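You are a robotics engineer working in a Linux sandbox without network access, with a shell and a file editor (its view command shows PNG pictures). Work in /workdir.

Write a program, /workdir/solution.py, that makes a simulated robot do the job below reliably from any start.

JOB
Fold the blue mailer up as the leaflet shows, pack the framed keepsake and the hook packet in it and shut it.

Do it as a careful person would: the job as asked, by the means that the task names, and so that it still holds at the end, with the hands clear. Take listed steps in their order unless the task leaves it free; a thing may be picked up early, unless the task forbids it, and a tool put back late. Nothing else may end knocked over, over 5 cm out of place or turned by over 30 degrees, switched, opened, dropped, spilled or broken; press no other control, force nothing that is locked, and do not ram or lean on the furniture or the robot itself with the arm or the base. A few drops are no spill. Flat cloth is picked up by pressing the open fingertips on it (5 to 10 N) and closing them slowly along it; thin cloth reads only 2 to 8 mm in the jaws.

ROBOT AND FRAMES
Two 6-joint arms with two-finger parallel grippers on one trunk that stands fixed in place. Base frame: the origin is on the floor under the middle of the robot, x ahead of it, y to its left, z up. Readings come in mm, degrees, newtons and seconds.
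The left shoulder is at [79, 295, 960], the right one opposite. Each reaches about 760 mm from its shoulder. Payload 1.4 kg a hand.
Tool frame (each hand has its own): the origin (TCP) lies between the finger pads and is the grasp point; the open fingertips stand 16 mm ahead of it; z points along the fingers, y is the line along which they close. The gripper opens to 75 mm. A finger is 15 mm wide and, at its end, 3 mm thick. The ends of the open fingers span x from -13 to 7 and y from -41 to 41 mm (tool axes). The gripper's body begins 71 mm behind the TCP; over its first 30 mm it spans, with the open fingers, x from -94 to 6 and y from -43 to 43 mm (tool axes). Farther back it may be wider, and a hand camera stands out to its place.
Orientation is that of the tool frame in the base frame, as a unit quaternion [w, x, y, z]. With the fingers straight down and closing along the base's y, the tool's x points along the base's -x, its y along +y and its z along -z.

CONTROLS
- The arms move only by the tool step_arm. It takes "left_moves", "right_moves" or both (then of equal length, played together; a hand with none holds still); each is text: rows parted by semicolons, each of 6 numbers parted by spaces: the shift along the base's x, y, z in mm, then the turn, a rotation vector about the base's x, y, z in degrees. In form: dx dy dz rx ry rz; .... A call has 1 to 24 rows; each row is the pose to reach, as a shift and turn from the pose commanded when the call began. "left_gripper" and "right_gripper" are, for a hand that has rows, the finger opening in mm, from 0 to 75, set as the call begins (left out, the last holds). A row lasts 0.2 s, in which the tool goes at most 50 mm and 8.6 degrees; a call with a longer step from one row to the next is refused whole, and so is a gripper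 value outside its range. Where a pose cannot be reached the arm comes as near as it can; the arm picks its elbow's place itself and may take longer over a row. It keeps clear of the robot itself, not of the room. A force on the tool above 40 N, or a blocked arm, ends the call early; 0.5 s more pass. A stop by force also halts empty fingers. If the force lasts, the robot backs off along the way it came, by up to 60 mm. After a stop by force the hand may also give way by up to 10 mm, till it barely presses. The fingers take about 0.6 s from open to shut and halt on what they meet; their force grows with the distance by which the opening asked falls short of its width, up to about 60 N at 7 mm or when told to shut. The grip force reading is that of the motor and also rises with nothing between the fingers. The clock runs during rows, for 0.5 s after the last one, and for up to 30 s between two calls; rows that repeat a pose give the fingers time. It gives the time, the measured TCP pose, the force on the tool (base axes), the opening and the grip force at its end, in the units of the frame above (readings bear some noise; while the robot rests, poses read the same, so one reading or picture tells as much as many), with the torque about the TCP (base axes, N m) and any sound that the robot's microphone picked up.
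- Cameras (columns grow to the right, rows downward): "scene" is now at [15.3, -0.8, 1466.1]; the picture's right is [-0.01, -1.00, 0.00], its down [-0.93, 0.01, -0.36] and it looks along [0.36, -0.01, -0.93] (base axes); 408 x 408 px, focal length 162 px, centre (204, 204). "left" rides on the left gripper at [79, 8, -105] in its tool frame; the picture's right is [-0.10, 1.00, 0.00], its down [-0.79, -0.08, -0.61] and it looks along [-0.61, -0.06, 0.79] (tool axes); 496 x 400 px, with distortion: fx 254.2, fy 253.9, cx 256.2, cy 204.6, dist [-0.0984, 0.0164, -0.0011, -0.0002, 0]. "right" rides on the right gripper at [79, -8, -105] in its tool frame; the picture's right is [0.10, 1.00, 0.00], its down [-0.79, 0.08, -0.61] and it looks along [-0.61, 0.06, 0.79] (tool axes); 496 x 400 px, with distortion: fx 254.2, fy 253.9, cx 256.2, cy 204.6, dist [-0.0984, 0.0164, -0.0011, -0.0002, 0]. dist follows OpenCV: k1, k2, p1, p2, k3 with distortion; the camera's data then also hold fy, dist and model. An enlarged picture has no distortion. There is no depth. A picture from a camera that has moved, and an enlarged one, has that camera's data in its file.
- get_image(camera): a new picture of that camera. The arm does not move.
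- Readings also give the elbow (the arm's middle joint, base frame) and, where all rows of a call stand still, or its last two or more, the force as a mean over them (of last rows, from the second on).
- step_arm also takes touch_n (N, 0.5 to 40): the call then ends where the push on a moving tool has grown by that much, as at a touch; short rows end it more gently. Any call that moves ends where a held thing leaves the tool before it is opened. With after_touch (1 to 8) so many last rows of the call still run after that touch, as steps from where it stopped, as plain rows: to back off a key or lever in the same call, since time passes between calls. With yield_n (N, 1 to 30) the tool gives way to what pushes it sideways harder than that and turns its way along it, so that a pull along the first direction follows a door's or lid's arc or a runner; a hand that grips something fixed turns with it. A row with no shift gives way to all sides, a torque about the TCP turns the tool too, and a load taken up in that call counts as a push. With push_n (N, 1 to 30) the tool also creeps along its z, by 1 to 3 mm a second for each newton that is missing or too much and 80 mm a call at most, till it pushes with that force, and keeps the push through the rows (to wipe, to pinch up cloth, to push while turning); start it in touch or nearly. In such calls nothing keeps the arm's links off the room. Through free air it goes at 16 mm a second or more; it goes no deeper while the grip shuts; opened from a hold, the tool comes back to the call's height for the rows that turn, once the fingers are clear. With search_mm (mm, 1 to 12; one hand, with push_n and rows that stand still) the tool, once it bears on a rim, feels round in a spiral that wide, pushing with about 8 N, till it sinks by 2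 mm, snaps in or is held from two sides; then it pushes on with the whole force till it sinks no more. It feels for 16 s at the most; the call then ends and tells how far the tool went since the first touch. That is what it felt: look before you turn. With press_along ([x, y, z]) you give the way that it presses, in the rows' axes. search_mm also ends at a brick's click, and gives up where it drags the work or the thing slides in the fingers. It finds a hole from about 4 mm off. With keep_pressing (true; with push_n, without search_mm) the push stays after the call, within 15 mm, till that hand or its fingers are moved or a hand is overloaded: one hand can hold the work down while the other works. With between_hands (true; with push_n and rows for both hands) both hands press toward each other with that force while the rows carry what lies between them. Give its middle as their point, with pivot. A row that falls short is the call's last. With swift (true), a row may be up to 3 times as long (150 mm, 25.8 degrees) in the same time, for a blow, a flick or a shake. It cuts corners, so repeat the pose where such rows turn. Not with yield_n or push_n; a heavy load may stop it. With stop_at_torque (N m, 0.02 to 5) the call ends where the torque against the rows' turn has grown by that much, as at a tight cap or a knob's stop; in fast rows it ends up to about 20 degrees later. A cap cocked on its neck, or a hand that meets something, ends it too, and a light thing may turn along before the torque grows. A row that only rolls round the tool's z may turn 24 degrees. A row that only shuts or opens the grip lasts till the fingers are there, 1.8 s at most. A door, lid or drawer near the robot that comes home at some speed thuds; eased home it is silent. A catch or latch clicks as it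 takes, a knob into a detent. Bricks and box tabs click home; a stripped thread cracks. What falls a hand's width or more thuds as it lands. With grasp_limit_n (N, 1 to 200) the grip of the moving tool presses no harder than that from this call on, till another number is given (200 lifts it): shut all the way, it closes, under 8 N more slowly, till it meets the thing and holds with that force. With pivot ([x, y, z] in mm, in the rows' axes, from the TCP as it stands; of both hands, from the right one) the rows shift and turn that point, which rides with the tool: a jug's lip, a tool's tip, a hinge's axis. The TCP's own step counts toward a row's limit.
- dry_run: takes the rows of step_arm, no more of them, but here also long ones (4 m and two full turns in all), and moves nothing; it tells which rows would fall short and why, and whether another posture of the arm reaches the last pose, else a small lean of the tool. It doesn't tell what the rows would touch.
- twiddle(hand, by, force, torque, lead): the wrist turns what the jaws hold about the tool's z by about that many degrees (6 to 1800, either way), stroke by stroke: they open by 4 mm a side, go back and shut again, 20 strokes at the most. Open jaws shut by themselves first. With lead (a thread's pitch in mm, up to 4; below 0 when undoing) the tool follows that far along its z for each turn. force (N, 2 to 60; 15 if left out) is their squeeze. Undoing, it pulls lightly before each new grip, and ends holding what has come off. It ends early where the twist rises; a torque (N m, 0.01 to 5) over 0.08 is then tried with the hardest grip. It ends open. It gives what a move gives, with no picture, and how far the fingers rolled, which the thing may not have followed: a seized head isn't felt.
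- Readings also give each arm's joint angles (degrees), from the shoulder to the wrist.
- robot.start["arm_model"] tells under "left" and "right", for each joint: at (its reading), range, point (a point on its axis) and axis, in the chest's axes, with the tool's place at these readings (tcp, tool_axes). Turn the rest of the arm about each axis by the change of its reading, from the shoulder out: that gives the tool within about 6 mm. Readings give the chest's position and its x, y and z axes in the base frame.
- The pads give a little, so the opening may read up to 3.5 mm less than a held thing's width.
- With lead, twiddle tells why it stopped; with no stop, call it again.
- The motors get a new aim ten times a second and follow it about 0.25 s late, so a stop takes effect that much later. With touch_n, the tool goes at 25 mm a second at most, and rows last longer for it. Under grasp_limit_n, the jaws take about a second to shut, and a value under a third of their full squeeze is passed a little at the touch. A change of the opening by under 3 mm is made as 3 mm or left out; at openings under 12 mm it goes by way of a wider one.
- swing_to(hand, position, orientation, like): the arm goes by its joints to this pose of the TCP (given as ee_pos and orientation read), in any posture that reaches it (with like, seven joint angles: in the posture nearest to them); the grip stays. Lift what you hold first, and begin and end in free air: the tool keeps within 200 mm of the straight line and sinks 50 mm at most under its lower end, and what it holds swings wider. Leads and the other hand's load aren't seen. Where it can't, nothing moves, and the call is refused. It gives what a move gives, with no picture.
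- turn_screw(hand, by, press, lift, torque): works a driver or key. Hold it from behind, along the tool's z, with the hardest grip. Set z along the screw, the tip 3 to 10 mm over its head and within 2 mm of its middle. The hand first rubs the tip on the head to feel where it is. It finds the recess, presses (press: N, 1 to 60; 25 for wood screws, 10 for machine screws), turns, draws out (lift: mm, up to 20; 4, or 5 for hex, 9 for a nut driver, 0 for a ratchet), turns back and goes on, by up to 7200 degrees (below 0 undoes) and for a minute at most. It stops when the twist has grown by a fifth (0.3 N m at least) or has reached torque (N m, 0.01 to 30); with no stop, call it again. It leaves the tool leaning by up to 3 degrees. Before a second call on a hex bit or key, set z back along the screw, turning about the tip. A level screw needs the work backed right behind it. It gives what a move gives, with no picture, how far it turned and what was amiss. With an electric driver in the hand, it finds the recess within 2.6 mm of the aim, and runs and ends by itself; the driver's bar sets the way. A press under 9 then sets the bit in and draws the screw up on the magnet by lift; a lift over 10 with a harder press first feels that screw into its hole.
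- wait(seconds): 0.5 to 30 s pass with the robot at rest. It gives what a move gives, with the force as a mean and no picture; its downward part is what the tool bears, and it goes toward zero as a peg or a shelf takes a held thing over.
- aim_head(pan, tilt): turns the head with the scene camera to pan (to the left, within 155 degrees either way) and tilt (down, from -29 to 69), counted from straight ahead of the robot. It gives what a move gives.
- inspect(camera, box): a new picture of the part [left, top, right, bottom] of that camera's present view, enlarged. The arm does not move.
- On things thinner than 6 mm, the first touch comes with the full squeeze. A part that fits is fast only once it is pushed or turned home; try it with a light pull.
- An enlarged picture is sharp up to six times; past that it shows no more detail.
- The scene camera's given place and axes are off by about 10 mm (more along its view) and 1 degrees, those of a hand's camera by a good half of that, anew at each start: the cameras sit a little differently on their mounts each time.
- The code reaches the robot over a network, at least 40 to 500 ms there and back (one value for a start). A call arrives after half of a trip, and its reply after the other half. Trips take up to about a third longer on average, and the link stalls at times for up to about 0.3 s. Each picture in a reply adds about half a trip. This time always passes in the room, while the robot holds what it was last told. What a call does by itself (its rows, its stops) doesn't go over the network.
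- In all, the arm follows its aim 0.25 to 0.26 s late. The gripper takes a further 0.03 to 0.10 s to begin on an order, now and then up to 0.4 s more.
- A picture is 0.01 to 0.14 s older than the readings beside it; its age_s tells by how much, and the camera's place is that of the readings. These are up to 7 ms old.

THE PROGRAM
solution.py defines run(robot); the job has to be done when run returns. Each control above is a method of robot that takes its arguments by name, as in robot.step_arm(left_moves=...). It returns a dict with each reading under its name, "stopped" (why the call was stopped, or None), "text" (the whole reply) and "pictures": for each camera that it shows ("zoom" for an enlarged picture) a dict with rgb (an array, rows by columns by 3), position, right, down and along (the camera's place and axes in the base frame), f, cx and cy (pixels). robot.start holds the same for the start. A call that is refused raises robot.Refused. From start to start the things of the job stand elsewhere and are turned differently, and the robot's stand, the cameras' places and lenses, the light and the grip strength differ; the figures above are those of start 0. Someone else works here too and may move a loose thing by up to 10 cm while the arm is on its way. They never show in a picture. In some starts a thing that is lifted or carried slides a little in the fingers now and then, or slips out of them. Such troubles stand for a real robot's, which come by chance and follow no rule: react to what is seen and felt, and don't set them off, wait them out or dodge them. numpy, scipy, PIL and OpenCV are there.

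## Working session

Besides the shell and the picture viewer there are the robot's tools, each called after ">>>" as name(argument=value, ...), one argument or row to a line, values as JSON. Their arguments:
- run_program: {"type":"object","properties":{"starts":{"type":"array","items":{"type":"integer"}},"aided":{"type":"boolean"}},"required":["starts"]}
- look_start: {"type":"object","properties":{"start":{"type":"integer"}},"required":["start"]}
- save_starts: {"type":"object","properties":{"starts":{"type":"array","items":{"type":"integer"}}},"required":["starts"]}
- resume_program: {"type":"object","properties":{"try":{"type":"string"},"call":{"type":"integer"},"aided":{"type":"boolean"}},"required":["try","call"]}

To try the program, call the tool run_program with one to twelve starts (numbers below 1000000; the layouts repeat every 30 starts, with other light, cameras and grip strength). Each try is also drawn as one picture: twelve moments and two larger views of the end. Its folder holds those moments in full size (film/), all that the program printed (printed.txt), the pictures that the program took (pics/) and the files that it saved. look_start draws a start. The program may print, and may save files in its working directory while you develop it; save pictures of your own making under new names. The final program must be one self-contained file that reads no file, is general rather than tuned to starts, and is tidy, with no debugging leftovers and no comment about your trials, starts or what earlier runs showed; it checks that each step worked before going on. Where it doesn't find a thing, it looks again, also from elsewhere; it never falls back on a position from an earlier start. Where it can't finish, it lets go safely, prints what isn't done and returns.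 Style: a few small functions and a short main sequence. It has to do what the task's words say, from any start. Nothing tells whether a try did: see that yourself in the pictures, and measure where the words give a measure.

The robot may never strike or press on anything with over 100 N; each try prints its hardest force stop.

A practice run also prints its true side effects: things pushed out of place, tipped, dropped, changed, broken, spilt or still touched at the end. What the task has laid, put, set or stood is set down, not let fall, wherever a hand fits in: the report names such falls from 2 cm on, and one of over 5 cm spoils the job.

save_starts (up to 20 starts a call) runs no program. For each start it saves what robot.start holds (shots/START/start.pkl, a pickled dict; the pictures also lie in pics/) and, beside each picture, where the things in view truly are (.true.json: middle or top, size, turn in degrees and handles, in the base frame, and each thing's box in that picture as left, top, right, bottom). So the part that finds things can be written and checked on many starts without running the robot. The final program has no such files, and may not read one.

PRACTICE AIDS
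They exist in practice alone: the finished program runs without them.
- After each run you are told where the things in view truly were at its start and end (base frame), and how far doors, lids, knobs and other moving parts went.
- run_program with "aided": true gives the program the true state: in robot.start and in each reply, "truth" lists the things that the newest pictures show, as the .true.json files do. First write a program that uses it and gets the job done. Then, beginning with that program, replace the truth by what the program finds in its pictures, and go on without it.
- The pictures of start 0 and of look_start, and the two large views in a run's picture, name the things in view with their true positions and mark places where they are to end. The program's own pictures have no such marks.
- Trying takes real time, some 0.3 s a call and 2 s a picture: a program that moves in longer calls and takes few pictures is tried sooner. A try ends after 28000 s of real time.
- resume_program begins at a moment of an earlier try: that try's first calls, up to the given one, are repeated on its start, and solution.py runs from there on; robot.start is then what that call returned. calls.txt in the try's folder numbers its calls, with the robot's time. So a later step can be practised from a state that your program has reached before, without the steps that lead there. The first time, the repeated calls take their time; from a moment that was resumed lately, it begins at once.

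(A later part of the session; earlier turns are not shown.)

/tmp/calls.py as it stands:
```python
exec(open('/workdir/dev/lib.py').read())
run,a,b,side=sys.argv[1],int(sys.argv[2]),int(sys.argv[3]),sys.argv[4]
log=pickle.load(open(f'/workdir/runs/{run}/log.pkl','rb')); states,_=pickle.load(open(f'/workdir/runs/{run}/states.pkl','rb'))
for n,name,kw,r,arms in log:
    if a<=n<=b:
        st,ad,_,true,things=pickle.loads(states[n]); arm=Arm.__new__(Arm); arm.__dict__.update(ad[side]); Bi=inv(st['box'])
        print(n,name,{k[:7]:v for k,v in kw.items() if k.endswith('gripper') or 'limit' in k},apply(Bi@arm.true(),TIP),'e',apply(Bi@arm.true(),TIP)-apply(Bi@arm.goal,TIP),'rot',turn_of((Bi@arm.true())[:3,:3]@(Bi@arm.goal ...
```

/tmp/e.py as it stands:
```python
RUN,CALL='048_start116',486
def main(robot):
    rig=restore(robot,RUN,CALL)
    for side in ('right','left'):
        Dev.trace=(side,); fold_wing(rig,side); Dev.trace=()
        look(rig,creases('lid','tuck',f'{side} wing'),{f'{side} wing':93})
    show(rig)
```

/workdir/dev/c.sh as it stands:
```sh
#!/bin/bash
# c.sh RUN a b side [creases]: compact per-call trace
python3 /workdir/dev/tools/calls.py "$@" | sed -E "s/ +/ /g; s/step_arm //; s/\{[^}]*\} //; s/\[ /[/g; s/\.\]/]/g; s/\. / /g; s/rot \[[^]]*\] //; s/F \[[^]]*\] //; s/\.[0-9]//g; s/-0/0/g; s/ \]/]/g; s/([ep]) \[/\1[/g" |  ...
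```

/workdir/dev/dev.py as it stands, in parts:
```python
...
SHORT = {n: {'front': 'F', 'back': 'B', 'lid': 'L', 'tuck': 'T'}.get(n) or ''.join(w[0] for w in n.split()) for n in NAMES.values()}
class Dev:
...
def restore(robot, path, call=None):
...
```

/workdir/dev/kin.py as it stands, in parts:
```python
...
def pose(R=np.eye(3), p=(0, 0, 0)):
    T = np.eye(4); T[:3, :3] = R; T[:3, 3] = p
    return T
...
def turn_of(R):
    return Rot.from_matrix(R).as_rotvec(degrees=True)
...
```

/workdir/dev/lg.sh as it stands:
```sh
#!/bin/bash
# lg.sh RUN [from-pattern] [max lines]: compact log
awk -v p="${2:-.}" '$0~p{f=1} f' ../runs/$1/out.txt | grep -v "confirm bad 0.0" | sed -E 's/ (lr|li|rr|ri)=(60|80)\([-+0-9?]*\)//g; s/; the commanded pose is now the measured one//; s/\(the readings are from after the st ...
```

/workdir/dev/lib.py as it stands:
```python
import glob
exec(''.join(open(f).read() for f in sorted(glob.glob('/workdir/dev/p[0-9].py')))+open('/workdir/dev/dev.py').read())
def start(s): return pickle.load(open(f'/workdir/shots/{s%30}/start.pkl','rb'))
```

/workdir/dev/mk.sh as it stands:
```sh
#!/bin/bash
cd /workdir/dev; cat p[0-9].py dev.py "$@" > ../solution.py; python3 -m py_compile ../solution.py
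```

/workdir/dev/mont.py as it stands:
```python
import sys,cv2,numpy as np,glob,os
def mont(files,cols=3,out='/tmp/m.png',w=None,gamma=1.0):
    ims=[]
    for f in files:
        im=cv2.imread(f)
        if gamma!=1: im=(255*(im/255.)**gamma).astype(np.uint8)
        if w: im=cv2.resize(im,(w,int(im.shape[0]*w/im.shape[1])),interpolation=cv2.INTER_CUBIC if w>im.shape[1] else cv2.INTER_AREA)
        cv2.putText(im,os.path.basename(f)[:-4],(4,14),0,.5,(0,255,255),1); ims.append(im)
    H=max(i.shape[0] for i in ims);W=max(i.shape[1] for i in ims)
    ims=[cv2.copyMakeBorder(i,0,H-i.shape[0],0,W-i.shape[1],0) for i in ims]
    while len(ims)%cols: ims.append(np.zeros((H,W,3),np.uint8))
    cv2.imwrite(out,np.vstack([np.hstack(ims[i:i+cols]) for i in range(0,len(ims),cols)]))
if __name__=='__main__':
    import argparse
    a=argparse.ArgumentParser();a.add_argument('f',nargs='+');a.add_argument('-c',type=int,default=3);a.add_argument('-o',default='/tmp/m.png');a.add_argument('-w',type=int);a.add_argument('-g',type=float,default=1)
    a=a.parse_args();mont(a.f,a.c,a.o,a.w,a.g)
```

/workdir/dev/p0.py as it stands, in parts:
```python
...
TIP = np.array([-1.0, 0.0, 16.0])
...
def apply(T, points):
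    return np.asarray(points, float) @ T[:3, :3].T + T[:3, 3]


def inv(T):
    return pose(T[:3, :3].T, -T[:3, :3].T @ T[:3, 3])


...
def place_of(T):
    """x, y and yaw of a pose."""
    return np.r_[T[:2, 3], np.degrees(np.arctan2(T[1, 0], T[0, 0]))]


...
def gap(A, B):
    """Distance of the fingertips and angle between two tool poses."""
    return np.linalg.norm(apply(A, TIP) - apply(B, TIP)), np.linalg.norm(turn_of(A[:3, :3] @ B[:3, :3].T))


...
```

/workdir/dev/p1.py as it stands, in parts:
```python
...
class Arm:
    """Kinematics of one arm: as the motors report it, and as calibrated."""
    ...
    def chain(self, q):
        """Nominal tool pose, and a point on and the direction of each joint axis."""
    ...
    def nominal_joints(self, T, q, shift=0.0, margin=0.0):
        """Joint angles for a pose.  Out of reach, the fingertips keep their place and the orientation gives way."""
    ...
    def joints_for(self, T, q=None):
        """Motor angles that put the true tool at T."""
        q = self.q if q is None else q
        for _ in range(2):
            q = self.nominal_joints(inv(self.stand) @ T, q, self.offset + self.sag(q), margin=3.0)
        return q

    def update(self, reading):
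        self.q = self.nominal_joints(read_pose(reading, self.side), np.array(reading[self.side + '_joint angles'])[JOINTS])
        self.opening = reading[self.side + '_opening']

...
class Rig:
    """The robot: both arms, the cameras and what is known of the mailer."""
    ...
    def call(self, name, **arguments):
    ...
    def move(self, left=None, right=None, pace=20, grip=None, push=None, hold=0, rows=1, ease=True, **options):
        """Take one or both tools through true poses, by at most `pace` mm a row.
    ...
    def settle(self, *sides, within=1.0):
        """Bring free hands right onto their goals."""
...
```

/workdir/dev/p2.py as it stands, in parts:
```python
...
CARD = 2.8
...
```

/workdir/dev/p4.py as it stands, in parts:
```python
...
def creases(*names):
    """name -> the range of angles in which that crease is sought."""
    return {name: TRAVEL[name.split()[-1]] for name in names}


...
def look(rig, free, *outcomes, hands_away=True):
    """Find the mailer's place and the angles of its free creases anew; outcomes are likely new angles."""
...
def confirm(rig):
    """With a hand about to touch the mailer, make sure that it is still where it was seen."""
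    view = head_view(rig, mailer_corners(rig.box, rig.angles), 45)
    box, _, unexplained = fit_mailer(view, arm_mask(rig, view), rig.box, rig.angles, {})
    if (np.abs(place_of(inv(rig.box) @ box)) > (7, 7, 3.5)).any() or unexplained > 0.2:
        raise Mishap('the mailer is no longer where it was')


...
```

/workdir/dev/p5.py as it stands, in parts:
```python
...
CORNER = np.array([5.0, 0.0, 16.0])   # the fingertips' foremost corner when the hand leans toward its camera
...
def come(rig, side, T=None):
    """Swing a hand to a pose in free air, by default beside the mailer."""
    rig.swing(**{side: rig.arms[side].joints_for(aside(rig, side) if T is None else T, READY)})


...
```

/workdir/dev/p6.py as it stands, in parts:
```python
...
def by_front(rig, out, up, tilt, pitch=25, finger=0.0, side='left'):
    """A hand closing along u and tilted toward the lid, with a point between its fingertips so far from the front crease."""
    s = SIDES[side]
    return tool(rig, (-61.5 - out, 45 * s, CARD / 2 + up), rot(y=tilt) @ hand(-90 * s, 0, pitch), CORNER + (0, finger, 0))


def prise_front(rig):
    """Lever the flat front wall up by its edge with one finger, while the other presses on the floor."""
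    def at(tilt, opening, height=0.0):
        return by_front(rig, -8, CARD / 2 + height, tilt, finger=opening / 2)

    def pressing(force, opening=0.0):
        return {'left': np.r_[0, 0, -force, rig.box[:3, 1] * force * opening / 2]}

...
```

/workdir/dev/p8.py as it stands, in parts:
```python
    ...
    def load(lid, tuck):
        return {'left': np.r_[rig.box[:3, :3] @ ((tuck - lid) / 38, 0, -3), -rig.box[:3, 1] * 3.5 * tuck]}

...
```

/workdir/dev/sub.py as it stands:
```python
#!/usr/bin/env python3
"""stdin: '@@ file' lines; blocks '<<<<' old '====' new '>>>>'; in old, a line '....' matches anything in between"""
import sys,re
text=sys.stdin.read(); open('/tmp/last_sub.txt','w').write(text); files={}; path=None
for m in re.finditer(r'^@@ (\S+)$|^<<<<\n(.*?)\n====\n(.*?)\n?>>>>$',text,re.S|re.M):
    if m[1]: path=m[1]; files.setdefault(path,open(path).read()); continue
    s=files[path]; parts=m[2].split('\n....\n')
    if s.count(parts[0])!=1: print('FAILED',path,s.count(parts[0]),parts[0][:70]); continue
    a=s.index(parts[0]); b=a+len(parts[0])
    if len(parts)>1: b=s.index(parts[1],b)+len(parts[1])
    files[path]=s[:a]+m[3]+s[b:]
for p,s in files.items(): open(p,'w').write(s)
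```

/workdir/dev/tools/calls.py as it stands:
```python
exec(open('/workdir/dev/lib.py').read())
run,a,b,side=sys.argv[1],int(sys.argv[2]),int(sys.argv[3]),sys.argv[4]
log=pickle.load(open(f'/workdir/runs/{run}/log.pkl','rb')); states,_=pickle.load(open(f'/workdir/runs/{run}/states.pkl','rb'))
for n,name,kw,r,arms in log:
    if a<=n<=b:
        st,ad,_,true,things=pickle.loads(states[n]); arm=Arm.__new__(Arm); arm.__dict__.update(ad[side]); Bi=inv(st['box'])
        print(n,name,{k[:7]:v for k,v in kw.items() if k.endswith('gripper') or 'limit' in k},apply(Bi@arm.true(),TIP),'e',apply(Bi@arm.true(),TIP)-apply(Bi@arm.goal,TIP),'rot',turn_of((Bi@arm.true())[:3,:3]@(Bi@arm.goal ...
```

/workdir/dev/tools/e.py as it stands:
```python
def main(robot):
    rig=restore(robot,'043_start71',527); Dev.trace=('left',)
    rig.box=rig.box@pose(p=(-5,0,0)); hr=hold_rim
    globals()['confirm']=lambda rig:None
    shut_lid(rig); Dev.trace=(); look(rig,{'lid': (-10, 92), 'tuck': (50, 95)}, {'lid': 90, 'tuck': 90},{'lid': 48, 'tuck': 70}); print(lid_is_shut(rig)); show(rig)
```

View /tmp/m.png

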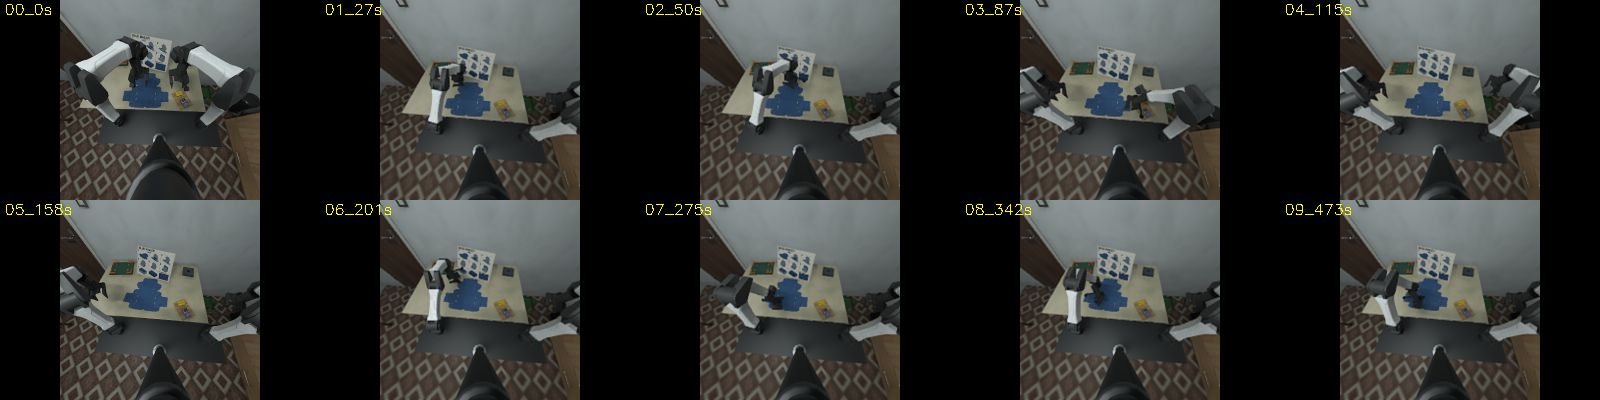

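```bash
cd /workdir/dev && cat > tools/pr.py <<'EOF'
exec(open('/workdir/dev/lib.py').read())
# per prise attempt: opening/front angle after squeeze, tilts and opening steps
for d in sorted(sum([glob.glob('/workdir/runs/'+g) for g in sys.argv[1:]],[])):
    log=pickle.load(open(d+'/log.pkl','rb')); states,_=pickle.load(open(d+'/states.pkl','rb'))
    for i,(n,name,kw,r,arms) in enumerate(log):
        if kw.get('grasp_limit_n')==18:
            out=[]
            for j in range(i,min(i+9,len(log))):
                n2,nm,kw2,r2,_=log[j]
                st,ad,_,true,things=pickle.loads(states[n2])
                if j==i:
                    a=Arm.__new__(Arm); a.__dict__.update(ad['left']); Bi=inv(st['box'])
                    e=apply(Bi@a.true(),TIP)-apply(Bi@a.goal,TIP); tl=turn_of((Bi@a.true())[:3,:3]@(Bi@a.goal)[:3,:3].T)
                    head='y%3d e%s r%s'%(st['box'][1,3],np.round(e).astype(int),np.round(tl).astype(int))
                if kw2.get('grasp_limit_n')==200: break
                if nm=='step_arm': out.append('%d/%d'%(r2['left_opening'],true['front'])+('!' if r2['stopped'] else ''))
            true=pickle.loads(states[min(n+12,log[-1][0])])[3]
            print(d.split('start')[1],n,head,' '.join(out),'->',round(true['front']))
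EOF
python3 tools/pr.py '054*' '053*' | sed -E 's/ +/ /g; s/\[ /[/g'; ./c.sh 054_start203 137 150 right back
```

```text
154 84 y 80 e[-3 3 1] r[1 0 -1] 65/0! 65/1 65/1 65/1 -> 1
154 106 y 79 e[-7 6 -5] r[2 2 0] 65/1 61/15 56/35 56/54 -> 27
156 84 y 97 e[-7 8 -6] r[2 1 -1] 61/0 60/13 23/0 -> 0
156 103 y 97 e[-7 8 -7] r[2 1 0] 60/0 60/13 23/2 -> 4
156 123 y 97 e[-7 8 -7] r[2 1 -1] 62/3 62/17 56/37 56/56 -> 29
159 151 y102 e[-6 7 -5] r[2 1 -1] 62/0 60/14 27/2 -> 3
159 169 y102 e[-6 7 -6] r[2 1 -1] 62/3 59/17 56/37 56/53 -> 27
160 84 y 95 e[-3 1 0] r[1 0 0] 67/0! 69/0 68/0 67/0 -> 0
160 107 y 96 e[-7 6 -3] r[1 1 0] 64/0 63/14 56/6! 56/7 -> 7
160 128 y 95 e[-6 5 -3] r[1 1 0] 63/7 62/21 56/41 56/56 -> 30
161 152 y 83 e[-3 7 -4] r[2 1 0] 64/0 64/15 57/35 56/50 -> 25
166 150 y127 e[-6 6 -4] r[2 1 -1] 66/0 65/15 44/8 -> 9
166 170 y127 e[-8 7 -4] r[2 2 -1] 62/9 58/23 56/44 56/62 -> 33
169 84 y172 e[-5 3 -3] r[1 1 0] 66/0 61/15 57/34 56/51 -> 26
174 84 y179 e[-9 4 -5] r[1 2 -1] 59/0 58/14 57/33 57/51 -> 26
175 150 y197 e[-7 5 -3] r[1 2 -1] 65/0 64/14 57/33 56/52 -> 25
177 87 y131 e[-8 7 -7] r[2 2 -1] 59/0 58/13 24/1 -> 2
177 105 y130 e[-8 7 -6] r[2 2 -1] 60/2 59/16 57/36 56/53 -> 27
178 146 y142 e[-8 7 -6] r[2 1 -1] 60/0 60/13 32/3 -> 4
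178 166 y142 e[-7 7 -6] r[2 1 -1] 60/4 59/18 56/38 56/56 -> 29
179 85 y 85 e[-2 9 -3] r[3 -1 0] 66/0 65/15 57/35 56/54 -> 27
180 150 y147 e[-5 6 -2] r[2 1 0] 65/0 64/14 56/34 56/52 -> 26
181 94 y111 e[-7 7 -4] r[2 1 -1] 64/0 63/14 56/10! 56/10 -> 10
181 117 y112 e[-8 8 -6] r[3 2 0] 64/10 62/24 56/44 56/63 -> 34
182 149 y 94 e[-3 7 -3] r[2 0 -1] 64/0 64/14 57/34 57/49 -> 24
183 94 y148 e[-6 6 -3] r[2 1 -1] 63/0 60/14 26/2 -> 3
183 116 y148 e[-5 6 -3] r[2 1 0] 64/3 61/17 56/37 56/54 -> 28
185 146 y170 e[-6 5 -4] r[2 1 -1] 61/0 59/14 26/3 -> 4
185 164 y171 e[-7 5 -4] r[2 2 -1] 60/4 59/18 56/38 56/56 -> 29
188 84 y217 e[-5 3 -4] r[1 1 0] 69/0 63/15 56/35 56/48 -> 24
192 148 y201 e[-6 4 -5] r[1 2 0] 64/0 60/14 20/1 -> 3
192 182 y191 e[-9 2 -4] r[1 2 -1] 61/3 58/17 56/38 54/50! -> 24
195 150 y158 e[-5 4 -1] r[1 1 0] 64/0 63/15 58/35 57/47 -> 24
196 147 y139 e[-7 5 -3] r[2 1 0] 67/0 64/15 56/35 56/53 -> 27
201 153 y110 e[-6 7 -5] r[2 1 -1] 61/0 61/13 57/32 56/49 -> 25
203 84 y 94 e[-6 5 -5] r[2 1 -2] 67/0 67/15 57/35 56/50 -> 25
204 150 y187 e[-8 4 -4] r[1 3 0] 56/0 31/0 -> 0
204 168 y187 e[-5 3 -3] r[1 2 0] 60/0 27/0 -> 0
204 187 y187 e[-7 5 -4] r[1 3 0] 59/0 37/0 -> 0
204 206 y187 e[-8 1 -4] r[1 3 -1] 56/0 31/0 -> 0
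204 224 y188 e[-5 3 -4] r[1 2 0] 60/0 58/14 0/0 -> 0
204 244 y186 e[-6 3 -3] r[1 2 0] 59/0 48/0 0/0 -> 0
204 274 y178 e[-6 5 -4] r[1 2 -1] 61/0 58/13 21/0 -> 0
137 [79 -122 67] e[1 -1 -1] p[0 0 0] o2 ;138 [78 -121 67] e[0 0 -2] p[0 0 0] o2 ;139 [77 -121 67] e[0 0 -2] p[0 0 0] o2 ;140 [77 -121 67] e[0 0 -2] p[0 0 0] o2 ;141 [81 -121 70] e[20 3 -1] p[0 0 0] o2 ;142 [74 -119 81] e[13 2 4] p[0 0 -1] o2 ;143 [71 -115 90] e[12 3 14] p[0 0 -1] o2 ;144 [81 -103 86] e[30 14 9] p[0 0 -1] o2 ;145 [91 -93 79] e[48 23 12] p[0 0 -1] o2 ;146 [74 -81 64] e[39 34 11] p[0 0 -2] o2 ;147 swing_to [74 -80 64] e[39 35 11] p[0 0 -2] o2 ;148 swing_to [69 -81 56] e[-5 -1 -8] p[0 0 0] o2 ;149 [136 -32 122] e[108 83 84] p[0 0 -2] o2 ;150 swing_to [136 -32 122] e[108 83 85] p[0 0 -2] o2 ;
```

```bash
cd /workdir/dev && cat > tools/q.py <<'EOF'
exec(open('/workdir/dev/lib.py').read())
R='/workdir/runs/'+sys.argv[1]+'/'; a0,b0,side=int(sys.argv[2]),int(sys.argv[3]),sys.argv[4]
log=pickle.load(open(R+'log.pkl','rb')); states,_=pickle.load(open(R+'states.pkl','rb'))
I=lambda x:' '.join('%d'%round(c) for c in x)
for n,name,kw,r,arms in log:
    if a0<=n<=b0 and name=='step_arm':
        st,ad,_,true,things=pickle.loads(states[n]); a=Arm.__new__(Arm); a.__dict__.update(ad[side]); m=things['blue mailer']
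        qc=a.nominal_joints(a.command,a.q); qg=a.joints_for(a.goal)
        print(n,'q',I(a.q),'|g-q',I(qg-a.q),'|c-q',I(qc-a.q),'|gap %.0f %.0f'%gap(a.true(qg),a.goal),'F',I(r[side+'_ft_force']),'box',I(m['centre']+[m['yaw']+90,m['tilt']]),*['%s=%d'%(SHORT[k],true.get(k,0)) for k in sys.argv[5:]])
EOF
python3 tools/q.py 054_start203 137 150 right back 'right back ear' lid 'right outer' 'right wing'; grep -n "back wall" ../runs/054_start192/out.txt ../runs/054_start188/out.txt; python3 tools/q.py 054_start188 178 195 right back 'right back ear' lid 'right outer' | tail -11
```

```text
137 q 12 89 16 73 28 4 |g-q 0 1 -2 1 0 0 |c-q 0 1 0 1 -1 -1 |gap 0 5 F -4 -1 2 box 435 94 776 -9 13 B=1 rbe=17 L=0 ro=0 rw=0
138 q 12 88 18 72 28 4 |g-q 0 2 -4 2 0 0 |c-q 0 2 -2 2 -1 -1 |gap 0 5 F -4 0 2 box 434 93 775 -9 12 B=0 rbe=17 L=0 ro=0 rw=0
139 q 13 87 19 71 28 4 |g-q 0 2 -5 3 0 0 |c-q 0 3 -3 2 -1 -1 |gap 0 5 F -3 -1 2 box 433 92 775 -9 13 B=0 rbe=17 L=0 ro=0 rw=0
140 q 13 89 15 73 27 4 |g-q 0 0 -1 1 0 0 |c-q 0 1 0 0 -1 -1 |gap 0 5 F -1 0 1 box 434 92 775 -9 13 B=0 rbe=17 L=0 ro=0 rw=0
141 q 14 92 2 80 32 -19 |g-q 0 -36 73 -53 3 12 |c-q 1 -2 0 6 1 -7 |gap 0 0 F -9 0 -4 box 427 73 765 4 22 B=1 rbe=27 L=0 ro=0 rw=0
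142 q 14 91 2 84 28 -37 |g-q 0 -39 81 -67 5 18 |c-q 1 -1 0 4 1 -5 |gap 0 0 F -8 1 -3 box 414 67 768 10 26 B=8 rbe=21 L=0 ro=0 rw=0
143 q 15 87 8 88 21 -70 |g-q 1 -40 84 -82 8 30 |c-q 1 -42 84 -83 8 29 |gap 0 0 F -8 2 0 box 409 68 771 15 29 B=28 rbe=10 L=0 ro=0 rw=0
144 q 16 87 8 88 21 -93 |g-q 1 -46 96 -94 10 32 |c-q 2 -47 96 -95 11 31 |gap 0 0 F -8 3 -1 box 415 69 768 23 25 B=54 rbe=9 L=0 ro=0 rw=0
145 q 17 87 8 88 23 -115 |g-q 2 -48 105 -104 10 35 |c-q 2 -49 106 -104 12 33 |gap 0 0 F -4 2 1 box 427 70 763 27 16 B=85 rbe=4 L=0 ro=0 rw=0
146 q 19 87 11 88 27 -118 |g-q 2 -47 113 -120 13 20 |c-q 2 -46 114 -120 14 18 |gap 0 0 F -6 0 -1 box 409 88 754 24 11 B=91 rbe=-4 L=0 ro=0 rw=0
149 q 22 86 2 70 28 -114 |g-q 2 -38 132 -133 20 3 |c-q 0 -45 113 -90 13 6 |gap 0 0 F -5 -1 0 box 471 99 793 45 23 B=104 rbe=20 L=0 ro=-3 rw=-2
../runs/054_start192/out.txt:16:== raising the back wall 225
../runs/054_start188/out.txt:19:== raising the back wall 192
182 q 50 86 15 53 94 18 |g-q 0 -1 -1 -1 0 0 |c-q 0 13 5 12 0 0 |gap 0 6 F -2 2 28 box 427 221 741 -1 0 B=0 rbe=0 L=0 ro=0
183 q 50 86 15 53 94 18 |g-q 0 -1 -1 -1 0 0 |c-q 0 13 5 12 0 0 |gap 0 6 F -1 1 28 box 427 221 741 -1 0 B=0 rbe=0 L=0 ro=0
184 q 50 86 14 53 94 18 |g-q 0 -1 0 -1 0 0 |c-q 0 13 5 12 0 0 |gap 0 6 F -1 1 28 box 427 221 741 -1 0 B=0 rbe=0 L=0 ro=0
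186 q 50 86 15 53 94 18 |g-q 0 -1 -1 -1 0 0 |c-q 0 13 5 12 0 0 |gap 0 6 F -1 0 27 box 428 221 741 -1 0 B=0 rbe=0 L=0 ro=0
187 q 50 89 11 56 93 18 |g-q -1 -3 3 -3 1 0 |c-q -1 0 1 -2 0 -1 |gap 0 0 F -3 -1 3 box 428 221 741 -1 0 B=0 rbe=0 L=0 ro=0
188 q 50 74 14 63 94 17 |g-q 0 -1 0 -1 0 0 |c-q 0 -2 -1 0 1 0 |gap 0 4 F 0 1 -2 box 431 222 741 0 0 B=0 rbe=0 L=0 ro=0
189 q 30 21 96 33 76 41 |g-q 0 0 0 0 0 0 |c-q 0 -1 1 -1 -1 1 |gap 0 0 F 6 4 0 box 431 222 741 0 0 B=0 rbe=0 L=0 ro=0
190 q 30 21 96 33 76 41 |g-q 0 0 0 0 0 0 |c-q 0 -2 1 -1 -1 1 |gap 0 0 F 6 3 1 box 431 222 741 0 0 B=0 rbe=0 L=0 ro=0
191 q -40 10 106 60 90 -19 |g-q 0 0 -1 0 0 -1 |c-q 0 -1 0 1 1 -1 |gap 0 0 F 4 -4 2 box 431 222 741 0 0 B=0 rbe=0 L=0 ro=0
193 q -40 10 106 60 90 -20 |g-q 0 0 -1 0 0 0 |c-q 0 -1 0 1 1 -1 |gap 0 0 F 3 -3 1 box 431 222 741 0 0 B=0 rbe=0 L=0 ro=0
194 q -40 10 106 60 90 -20 |g-q 0 0 -1 0 0 0 |c-q 0 -1 0 1 1 -1 |gap 0 0 F 4 -2 1 box 431 222 741 0 0 B=0 rbe=0 L=0 ro=0
```

```bash
cd /workdir/dev && python3 - <<'EOF'
exec(open('/workdir/dev/lib.py').read())
a=Arm(start(0),'right')
for e in (2,6,10,14,18,22,26,30,35,40):
    T,p,ax=a.chain(np.array([0,80,e,70,90,0.]))
    print(e,round(np.linalg.norm(p[3]-p[1]),1),end='; ')
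print()
# smallest elbow angles and step per run
for d in sorted(glob.glob('/workdir/runs/05[134]_*')):
    log=pickle.load(open(d+'/log.pkl','rb'))
    steps=[(int(l.split()[-1]),' '.join(l.split()[3:-1])) for l in open(d+'/out.txt') if l.startswith('==')]
    low={}
    for n,name,kw,r,arms in log:
        for s in arms:
            if arms[s][0][2]<30:
                k=s[0]+':'+([w for m,w in steps if m<n] or ['cal'])[-1]; low[k]=min(low.get(k,99),round(arms[s][0][2]))
    if low: print(d.split('start')[1],low)
EOF
```

```text
2 513.5; 6 515.0; 10 515.9; 14 516.2; 18 515.9; 22 514.9; 26 513.3; 30 511.0; 35 507.4; 40 502.7; 
122 {'r:back wall': 27, 'r:goods': 16}
123 {'r:back wall': 26}
124 {'r:back wall': 25}
133 {'r:back wall': 28}
134 {'r:back wall': 26}
136 {'r:back wall': 24, 'r:goods': 14, 'l:goods': 17}
139 {'r:front wall': 26, 'r:back wall': 17}
140 {'r:back wall': 19}
142 {'r:front wall': 18}
145 {'r:front wall': 12, 'r:back wall': 19}
147 {'r:back wall': 20}
154 {'r:back wall': 20}
156 {'r:back wall': 27}
159 {'r:back wall': 30}
160 {'r:back wall': 25}
161 {'r:back wall': 24}
166 {'r:back wall': 28, 'r:goods': 14}
169 {'r:back wall': 20}
174 {'r:front wall': 28, 'r:back wall': 20}
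175 {'r:front wall': 19, 'r:back wall': 21}
177 {'r:back wall': 19}
178 {'r:back wall': 15}
179 {'r:back wall': 27}
180 {'r:back wall': 27}
181 {'r:back wall': 14}
182 {'r:back wall': 25, 'r:goods': 14}
183 {'r:back wall': 16}
185 {'r:back wall': 20, 'r:goods': 17}
188 {'r:front wall': 2, 'r:back wall': 21, 'l:left ears in': 22, 'r:left ears in': 22, 'r:goods': 17}
192 {'r:front wall': 10, 'r:back wall': 18, 'l:left ears in': 22, 'l:lid': 27}
195 {'r:back wall': 21, 'r:goods': 17}
196 {'r:back wall': 22, 'r:goods': 19}
201 {'r:back wall': 29}
203 {'r:back wall': 2}
```

```bash
cd /workdir/dev && ./sub.py <<'EOF'
@@ p1.py
<<<<
        low[2] += 3 * margin
====
        low[2] += 8 * margin   # a straight elbow may flip over
>>>>
@@ p6.py
<<<<
        return by_front(rig, -8, CARD / 2 + height, tilt, finger=opening / 2)
====
        return by_front(rig, -9, CARD / 2 + height, tilt, finger=opening / 2)
>>>>
<<<<
    rig.move(left=at(-2.5, 74), push=pressing(25), rows=4)
    rig.move(left=at(-2.5, 68), grip={'left': 0}, push=pressing(25), grasp_limit_n=18, hold=5)
====
    rig.move(left=at(-2.5, 74), push=pressing(21, 25), rows=4)
    rig.move(left=at(-2.5, 67), grip={'left': 67}, push=pressing(21, 25), hold=2)
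    rig.move(grip={'left': 0}, push=pressing(21, 40), grasp_limit_n=9, hold=5)
>>>>
<<<<
push=pressing(25, arm.opening), hold=12 * (tilt == 48))
====
push=pressing(21, arm.opening), hold=12 * (tilt == 48))
>>>>
EOF
sed -i "s/if kw.get('grasp_limit_n')==18:/if kw.get('grasp_limit_n')==18 or kw.get('left_gripper')==67:/" tools/pr.py
cat > e44.py <<'EOF'
def main(robot):
    rig=restore(robot,RUN,CALL)
    for i in range(3):
        prise_front(rig); look(rig,creases('front'),{'front':25})
        if rig.angles['front']>13: break
EOF
(echo "RUN,CALL='054_start204',140"; cat e44.py) > /tmp/e.py; ./mk.sh /tmp/e.py
```

```text
(no output)
```

>>> resume_program(
  try="054_start204",
  call=140,
  aided=true,
)

```text
start 204: the program ran to its end; ended at 407 s after 58 calls; force stops 0; side effects: none; picture: runs/055_start204/film.png
truly, at the start (base frame, mm): blue mailer middle [342.0, 151.0, 741.0], turned -90.0 degrees; framed keepsake middle [283.0, -235.0, 754.0], turned 120.0 degrees; blue mailer inside top [346.0, 151.0, 743.0], turned -90.0 degrees; hook packet middle [377.0, -189.0, 754.0], turned 111.0 degrees; blue mailer right inner wall middle [343.0, -50.0, 741.0], turned to 0.0 degrees (shut 90.0, open 0.0); blue mailer front wall middle [250.0, 151.0, 741.0], turned to 0.0 degrees (shut 90.0, open 0.0); goods board middle [323.0, -215.0, 743.0], turned 116.0 degrees; blue mailer right wall top middle [343.0, -17.0, 741.0], turned to 0.0 degrees (shut 90.0, open 0.0); blue mailer right outer wall middle [343.0, 17.0, 741.0], turned to 0.0 degrees (shut 90.0, open 0.0); blue mailer right front ear middle [252.0, 23.0, 741.0], turned to -0.0 degrees (shut 90.0, open 0.0); blue mailer back wall middle [434.0, 152.0, 741.0], turned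 to -0.0 degrees (shut 90.0, open 0.0); blue mailer left front ear middle [250.0, 278.0, 741.0], turned to -0.0 degrees (shut 90.0, open 0.0); blue mailer left outer wall middle [340.0, 285.0, 741.0], turned to 0.0 degrees (shut 90.0, open 0.0); blue mailer right back ear middle [433.0, 25.0, 741.0], turned to 0.0 degrees (shut 90.0, open 0.0); blue mailer left wall top middle [340.0, 319.0, 741.0], turned to 0.0 degrees (shut 90.0, open 0.0); blue mailer left back ear middle [431.0, 279.0, 741.0], turned to 0.0 degrees (shut 90.0, open 0.0)
truly, at the end (base frame, mm): blue mailer middle [394.0, 182.0, 742.0], turned -93.0 degrees; framed keepsake middle [283.0, -235.0, 754.0], turned 120.0 degrees; blue mailer inside top [398.0, 182.0, 743.0], turned -93.0 degrees; hook packet middle [377.0, -189.0, 754.0], turned 111.0 degrees; blue mailer left inner wall middle [403.0, 383.0, 742.0], turned to -0.0 degrees (shut 90.0, open 0.0); blue mailer left front ear middle [309.0, 314.0, 742.0], turned to 0.0 degrees (shut 90.0, open 0.0); blue mailer left wall top middle [402.0, 350.0, 742.0], turned to 0.1 degrees (shut 90.0, open 0.0); blue mailer left outer wall middle [400.0, 316.0, 742.0], turned to 0.0 degrees (shut 90.0, open 0.0); blue mailer left back ear middle [491.0, 305.0, 742.0], turned to 0.0 degrees (shut 90.0, open 0.0); goods board middle [323.0, -215.0, 743.0], turned 116.0 degrees; blue mailer front wall middle [302.0, 187.0, 742.0], turned to 0.0 degrees (shut 90.0, open 0.0); blue mailer left lid wing middle [583.0, 288.0, 742.0], turned to 0.0 degrees (shut 90.0, open 0.0); blue mailer back wall middle [486.0, 178.0, 742.0], turned to -0.0 degrees (shut 90.0, open 0.0)
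truly, parts that move: blue mailer right inner wall turns from 90 (shut) to 0 (open) degrees: 0 at the start, 0 to 0 on the way, -0 at the end; blue mailer front wall turns from 90 (shut) to 0 (open) degrees: 0 at the start, 0 to 0.1 on the way, 0 at the end; blue mailer right wall top turns from 90 (shut) to 0 (open) degrees: 0 at the start, 0 to 0.1 on the way, 0.1 at the end; blue mailer right outer wall turns from 90 (shut) to 0 (open) degrees: 0 at the start, 0 to 0.1 on the way, 0.1 at the end; blue mailer right front ear turns from 90 (shut) to 0 (open) degrees: -0 at the start, -0 to -0 on the way, 0 at the end; blue mailer back wall turns from 90 (shut) to 0 (open) degrees: -0 at the start, -0 to -0 on the way, -0 at the end; blue mailer left front ear turns from 90 (shut) to 0 (open) degrees: -0 at the start, -0 to -0 on the way, 0 at the end; blue mailer left outer wall turns from 90 (shut) to 0 (open) degrees: 0 at the start, 0 to 0 on the way, 0 at the end
```

```bash
cd /workdir/dev && python3 tools/pr.py '055*'; ./c.sh 055_start204 141 160 left front
```

```text
204 149 y187 e[-8  3 -3] r[1 3 0] 66/0 61/0 14/0 -> 0
204 169 y187 e[-8  4 -3] r[1 3 0] 67/0 62/0 47/0 0/0 -> 0
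204 188 y186 e[-8  2 -3] r[1 3 0] 67/0 62/0 44/0 -> 0
141 [-7 242 169] e[2 2 0] p[0 0 0] o75 ;142 [-88 41 12] e[0 1 0] p[0 0 0] o75 ;143 wait [-87 41 12] e[2 1 0] p[0 0 0] o75 ;144 [-90 41 10] e[0 1 -1] p[0 0 0] o75 ;145 [-89 40 11] e[0 0 0] p[0 0 0] o75 ;146 inspect [-89 40 11] e[0 0 0] p[0 0 0] o75 ;147 [-94 39 2] e[-5 0 0] p[0 0 -4] o74 ;148 [-99 41 0] e[-9 1 -3] p[0 0 -21] o75 ;149 [-94 42 1] e[-8 3 -2] p[0 0 -21] o67 ;150 [-95 41 0] e[-9 1 -3] p[0 0 -21] o62 ;151 [-73 42 4] e[8 3 -6] p[0 0 -21] o15 ;152 [-67 41 8] e[-9 2 0] p[0 0 -6] o15 ;153 [-74 41 14] e[-7 2 0] p[0 0 -6] o34 ;154 [-83 40 19] e[-8 0 1] p[0 0 -6] o54 ;155 [-91 40 25] e[-8 0 1] p[0 0 -6] o74 ;156 [-77 38 35] e[5 0 0] p[0 0 0] o74 ;157 [-86 40 124] e[1 1 0] p[0 0 0] o74 ;158 [-132 303 170] e[1 2 1] p[0 0 0] o74 ;159 inspect [-132 303 170] e[1 2 1] p[0 0 0] o74 ;160 [-7 239 171] e[2 0 1] p[0 0 0] o74 ;
```

```bash
cd /workdir/dev && cat > e45.py <<'EOF'
def main(robot):
    rig=restore(robot,RUN,CALL); arm=rig.arms['left']; k=[0]
    def at(tilt, opening, height=0.0):
        return by_front(rig, -9, CARD / 2 + height, tilt, finger=opening / 2)
    def pressing(force, opening=0.0):
        return {'left': np.r_[0, 0, -force, rig.box[:3, 1] * force * opening / 2]}
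    def note(tag,pic=True):
        T=inv(rig.box)@arm.true(); o=arm.opening
        print(tag,'o%.1f'%o,'in',apply(T,CORNER+(0,o/2,0)),'out',apply(T,CORNER-(0,o/2,0)),'F',rig.reading['left_ft_force'],'M',rig.reading['left_moment'],'front',Dev.true['front'],'box',place_of(inv(rig.box)@Dev.truebox)[:2])
        if pic:
            r=rig.call('inspect',camera='left',box=[130,120,400,250]); cv2.imwrite('z%02d_%s.png'%(k[0],tag),r['pictures']['zoom']['rgb'][:,:,::-1]); k[0]+=1
    for t0,lim in TESTS:
        come(rig, 'left')
        rig.move(left=[at(t0, 74, 110), at(t0, 74, 10)], grip={'left': 74}, pace=40, grasp_limit_n=200)
        rig.settle('left'); note('hover')
        rig.move(left=at(t0, 74, -1), push=pressing(4), pace=4); note('touch')
        rig.move(left=at(t0, 74), push=pressing(21), rows=4); note('press')
        rig.move(left=at(t0, 67), grip={'left': 67}, push=pressing(21), hold=2); note('c67')
        rig.move(grip={'left': 0}, push=pressing(21), grasp_limit_n=lim, hold=5); note('shut')
        for tilt in (3, 10, 30):
            rig.move(left=at(tilt, arm.opening), push=pressing(21, arm.opening)); note('t%d'%tilt,tilt==3)
            if arm.opening<45: break
        rig.move(left=at(tilt, arm.opening, 30)); rig.move(left=at(0,74,100),grip={'left':74},grasp_limit_n=200)
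        look(rig,creases('front'))
EOF
(echo "RUN,CALL='054_start204',140; TESTS=[(-6,10)]"; cat e45.py) > /tmp/e.py; ./mk.sh /tmp/e.py
```

```text
(no output)
```

>>> resume_program(
  try="054_start204",
  call=140,
  aided=true,
)

```text
start 204: the program ran to its end; ended at 304 s after 20 calls; force stops 0; side effects: none; picture: runs/056_start204/film.png
truly, at the start (base frame, mm): blue mailer middle [342.0, 151.0, 741.0], turned -90.0 degrees; framed keepsake middle [283.0, -235.0, 754.0], turned 120.0 degrees; blue mailer inside top [346.0, 151.0, 743.0], turned -90.0 degrees; hook packet middle [377.0, -189.0, 754.0], turned 111.0 degrees; blue mailer right inner wall middle [343.0, -50.0, 741.0], turned to 0.0 degrees (shut 90.0, open 0.0); blue mailer front wall middle [250.0, 151.0, 741.0], turned to 0.0 degrees (shut 90.0, open 0.0); goods board middle [323.0, -215.0, 743.0], turned 116.0 degrees; blue mailer right wall top middle [343.0, -17.0, 741.0], turned to 0.0 degrees (shut 90.0, open 0.0); blue mailer right outer wall middle [343.0, 17.0, 741.0], turned to 0.0 degrees (shut 90.0, open 0.0); blue mailer right front ear middle [252.0, 23.0, 741.0], turned to -0.0 degrees (shut 90.0, open 0.0); blue mailer back wall middle [434.0, 152.0, 741.0], turned to -0.0 degrees (shut 90.0, open 0.0); blue mailer left front ear middle [250.0, 278.0, 741.0], turned to -0.0 degrees (shut 90.0, open 0.0); blue mailer left outer wall middle [340.0, 285.0, 741.0], turned to 0.0 degrees (shut 90.0, open 0.0); blue mailer right back ear middle [433.0, 25.0, 741.0], turned to 0.0 degrees (shut 90.0, open 0.0); blue mailer left wall top middle [340.0, 319.0, 741.0], turned to 0.0 degrees (shut 90.0, open 0.0); blue mailer left back ear middle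 [431.0, 279.0, 741.0], turned to 0.0 degrees (shut 90.0, open 0.0)
truly, at the end (base frame, mm): blue mailer middle [390.0, 183.0, 742.0], turned -92.0 degrees; framed keepsake middle [283.0, -235.0, 754.0], turned 120.0 degrees; blue mailer inside top [394.0, 183.0, 743.0], turned -92.0 degrees; hook packet middle [377.0, -189.0, 754.0], turned 111.0 degrees; blue mailer left inner wall middle [398.0, 384.0, 742.0], turned to -0.0 degrees (shut 90.0, open 0.0); blue mailer left front ear middle [305.0, 314.0, 742.0], turned to 0.0 degrees (shut 90.0, open 0.0); blue mailer left wall top middle [397.0, 351.0, 742.0], turned to 0.1 degrees (shut 90.0, open 0.0); blue mailer left outer wall middle [396.0, 317.0, 742.0], turned to -0.0 degrees (shut 90.0, open 0.0); blue mailer left back ear middle [486.0, 307.0, 742.0], turned to 0.0 degrees (shut 90.0, open 0.0); goods board middle [323.0, -215.0, 743.0], turned 116.0 degrees; blue mailer front wall middle [299.0, 187.0, 742.0], turned to 0.0 degrees (shut 90.0, open 0.0); blue mailer left lid wing middle [578.0, 291.0, 742.0], turned to 0.0 degrees (shut 90.0, open 0.0); blue mailer back wall middle [483.0, 180.0, 742.0], turned to -0.0 degrees (shut 90.0, open 0.0)
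truly, parts that move: blue mailer right inner wall turns from 90 (shut) to 0 (open) degrees: 0 at the start, 0 to 0 on the way, 0 at the end; blue mailer front wall turns from 90 (shut) to 0 (open) degrees: 0 at the start, 0 to 0 on the way, 0 at the end; blue mailer right wall top turns from 90 (shut) to 0 (open) degrees: 0 at the start, 0 to 0.1 on the way, 0.1 at the end; blue mailer right outer wall turns from 90 (shut) to 0 (open) degrees: 0 at the start, 0 to 0 on the way, 0 at the end; blue mailer right front ear turns from 90 (shut) to 0 (open) degrees: -0 at the start, -0 to -0 on the way, 0 at the end; blue mailer back wall turns from 90 (shut) to 0 (open) degrees: -0 at the start, -0 to -0 on the way, -0 at the end; blue mailer left front ear turns from 90 (shut) to 0 (open) degrees: -0 at the start, -0 to -0 on the way, 0 at the end; blue mailer left outer wall turns from 90 (shut) to 0 (open) degrees: 0 at the start, 0 to 0 on the way, -0 at the end
```

```bash
cd /workdir/dev && ./lg.sh 056_start204 . 30 200; python3 mont.py ../runs/056_start204/z*.png -c 2 -w 700
```

```text
hover o74.7 in [-51.9 45.1 12.4] out [-126.1 45. 4.6] F [4.9, -0.5, -1.9] M [0.07, 0.05, 0.03] front 0.0 box [8.4 -4.1]
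touch o74.5 in [-56.4 44.8 3.8] out [-130.6 45.1 -2.7] F [-1.9, 1.6, 14.8] M [0.09, 0.66, -0.06] front 0.0 box [8.4 -4.1]
press o74.2 in [-62.5 48.2 0.5] out [-136.5 46.7 -4.4] F [4.2, -0.4, 18.5] M [-0.05, 0.72, -0.11] front 0.0 box [8.4 -4.1]
c67 o66.8 in [-66.1 47.3 -1.8] out [-132.9 46. -3.9] F [-1.9, -0.7, 23.8] M [-0.06, -0.24, 0.32] front 0.0 box [8.5 -5.1]
shut o48.1 in [-78.1 46.8 -1.4] out [-126.2 46.8 -3.6] F [0.1, 0.7, 21.5] M [0.03, -0.04, 0.03] front 0.0 box [4.4 -4.2]
t3 o26.1 in [-79.1 48.4 -0.4] out [-104.9 48.3 3.1] F [0.0, -0.9, 19.4] M [-0.03, -0.19, -0.02] front 0.0 box [3.4 -4.2]
#160 look bad 0.001 at [382 188 -1] moved [-7.5 0.6 0.7] err [-7.5 0.6 0.7] | F=0(+0)
real 33 s
```

View /tmp/m.png

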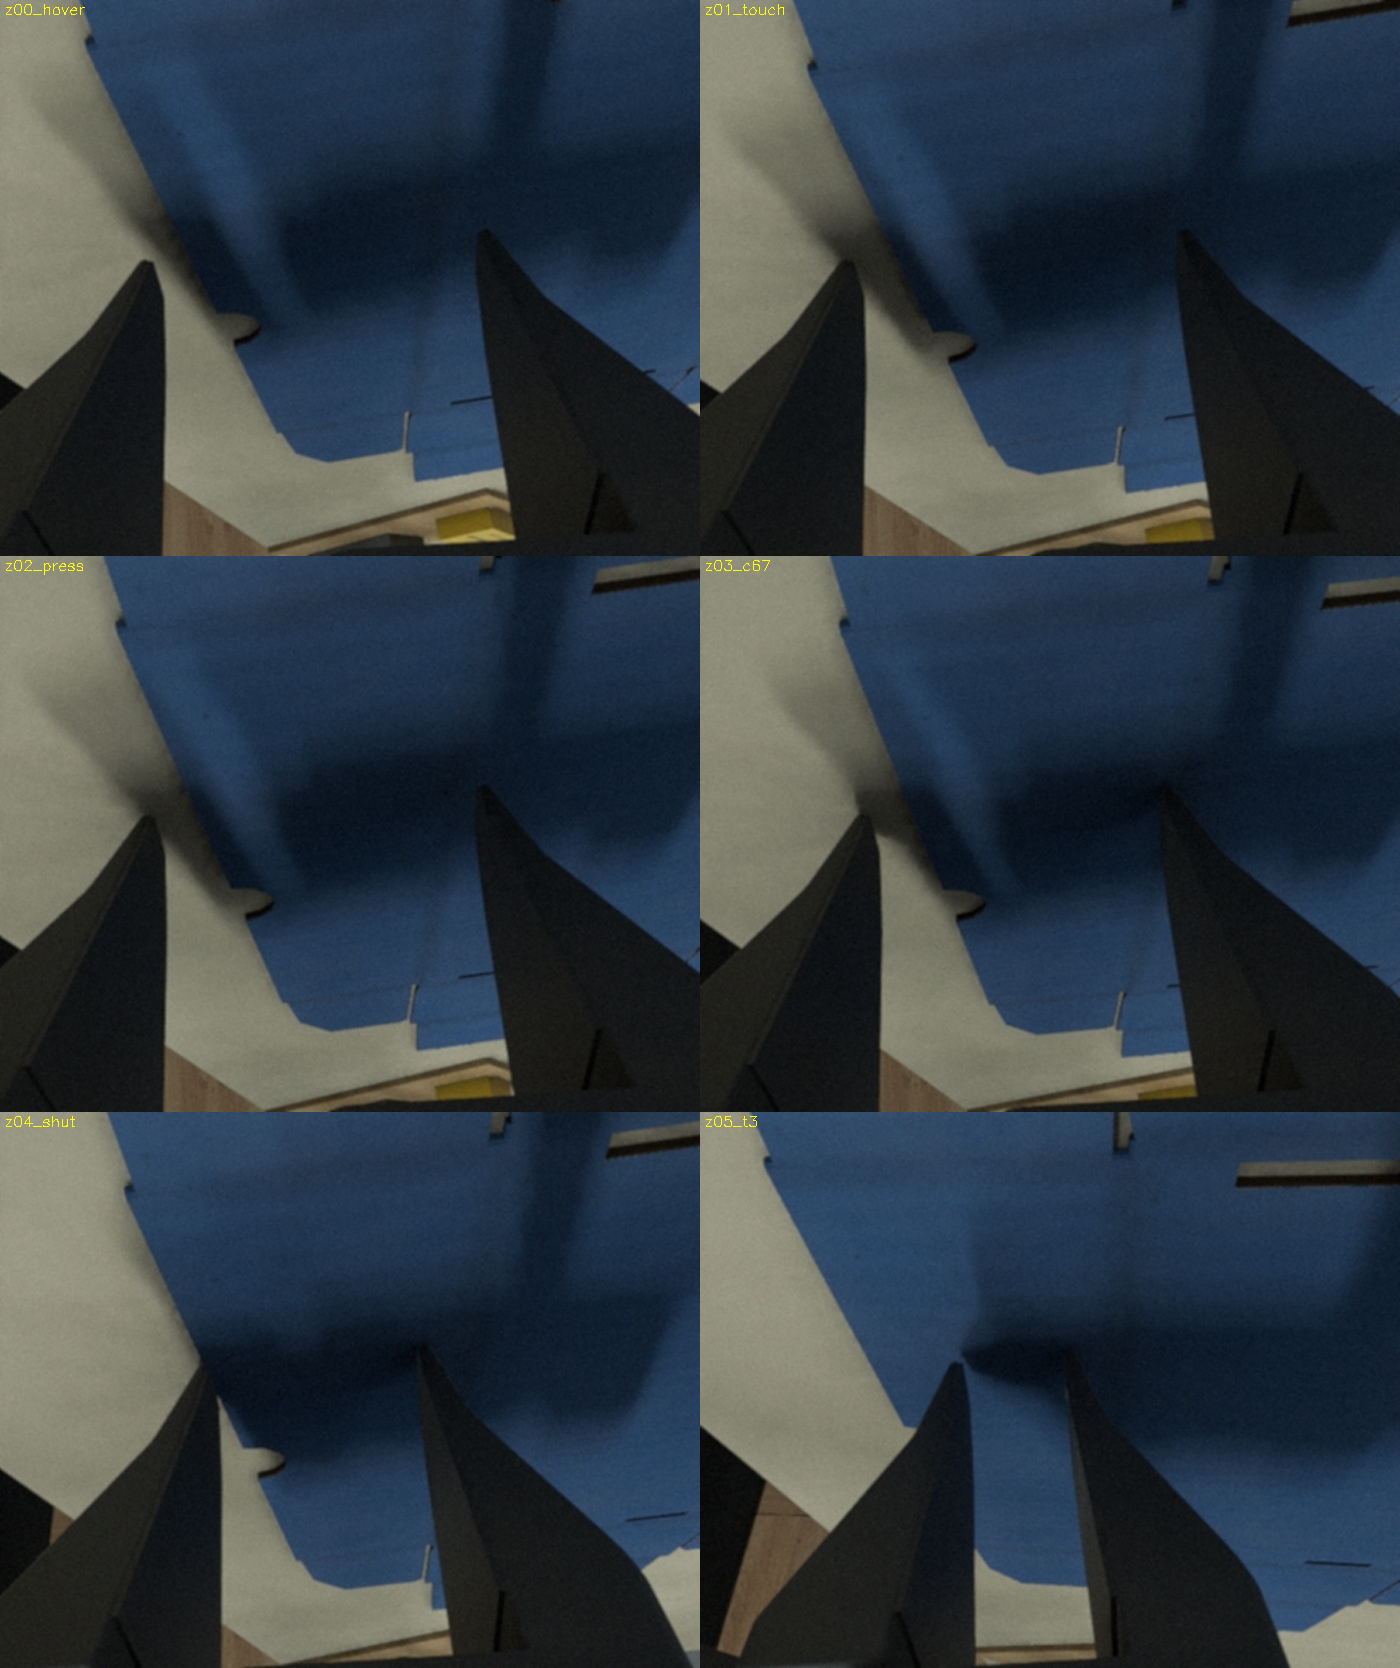

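```bash
cd /workdir/dev && ./sub.py <<'EOF'
@@ p6.py
<<<<
    """Lever the flat front wall up by its edge with one finger, while the other presses on the floor."""
....
    for opening in np.linspace(max(arm.opening, 0), 74, 4):
====
    """Shove one finger against the flat front wall's edge and lever it up, while the other presses on the floor."""
    def by_edge(out, height=0.0, tilt=-10):
        return by_front(rig, 60 + out, height - CARD / 2, tilt, finger=-37)

    def at(tilt, opening, height=0.0):
        return by_front(rig, -10, CARD / 2 + height, tilt, finger=opening / 2)

    def pressing(force, opening=0.0, ahead=0.0):
        return {'left': np.r_[rig.box[:3, :3] @ (ahead, 0, -force), rig.box[:3, 1] * force * opening / 2]}

    arm = rig.arms['left']
    come(rig, 'left')
    rig.move(left=[by_edge(7, 110), by_edge(7, 8)], grip={'left': 74}, pace=40, grasp_limit_n=200)
    rig.settle('left', within=2)
    confirm(rig)
    rig.move(left=by_edge(7), push=pressing(3, -74), pace=4)
    rig.move(left=by_edge(-6), push=pressing(3, -74, 2), pace=4, hold=1)
    rig.box = rig.box @ pose(p=(apply(inv(rig.box) @ arm.true(), CORNER - (0, 37, 0))[0] + 121.5, 0, 0))
    rig.move(left=by_edge(0, tilt=-4), push=pressing(21, ahead=2), rows=4)
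    rig.move(left=at(-1, 71), grip={'left': 0}, push=pressing(23, 71, 1), grasp_limit_n=11, rows=8, ease=False)
    for tilt in (10, 30, 48):
        if arm.opening < 45:
            break
        rig.move(left=at(tilt, arm.opening), push=pressing(23, arm.opening), hold=12 * (tilt == 48))
    for opening in np.linspace(max(arm.opening, 0), 74, 4):
>>>>
EOF
cat > e44.py <<'EOF'
def main(robot):
    rig=restore(robot,RUN,CALL); arm=rig.arms['left']; mv=Rig.move
    def noted(self,*a,**kw):
        r=mv(self,*a,**kw); T=inv(Dev.truebox@G)@arm.true(); o=arm.opening
        print(Dev.n,'o%.1f'%o,'in',apply(T,CORNER+(0,o/2,0))[::2],'out',apply(T,CORNER-(0,o/2,0))[::2],'F',np.round(rig.reading['left_ft_force']),'My',rig.reading['left_moment'][1],'front',Dev.true['front'],'box',place_of(Dev.truebox)); return r
    G=inv(Dev.truebox)@rig.box; Rig.move=noted
    for i in range(2):
        prise_front(rig); look(rig,creases('front'),{'front':25})
        if rig.angles['front']>13: break
EOF
(echo "RUN,CALL='054_start204',140"; cat e44.py) > /tmp/e.py; ./mk.sh /tmp/e.py
```

```text
(no output)
```

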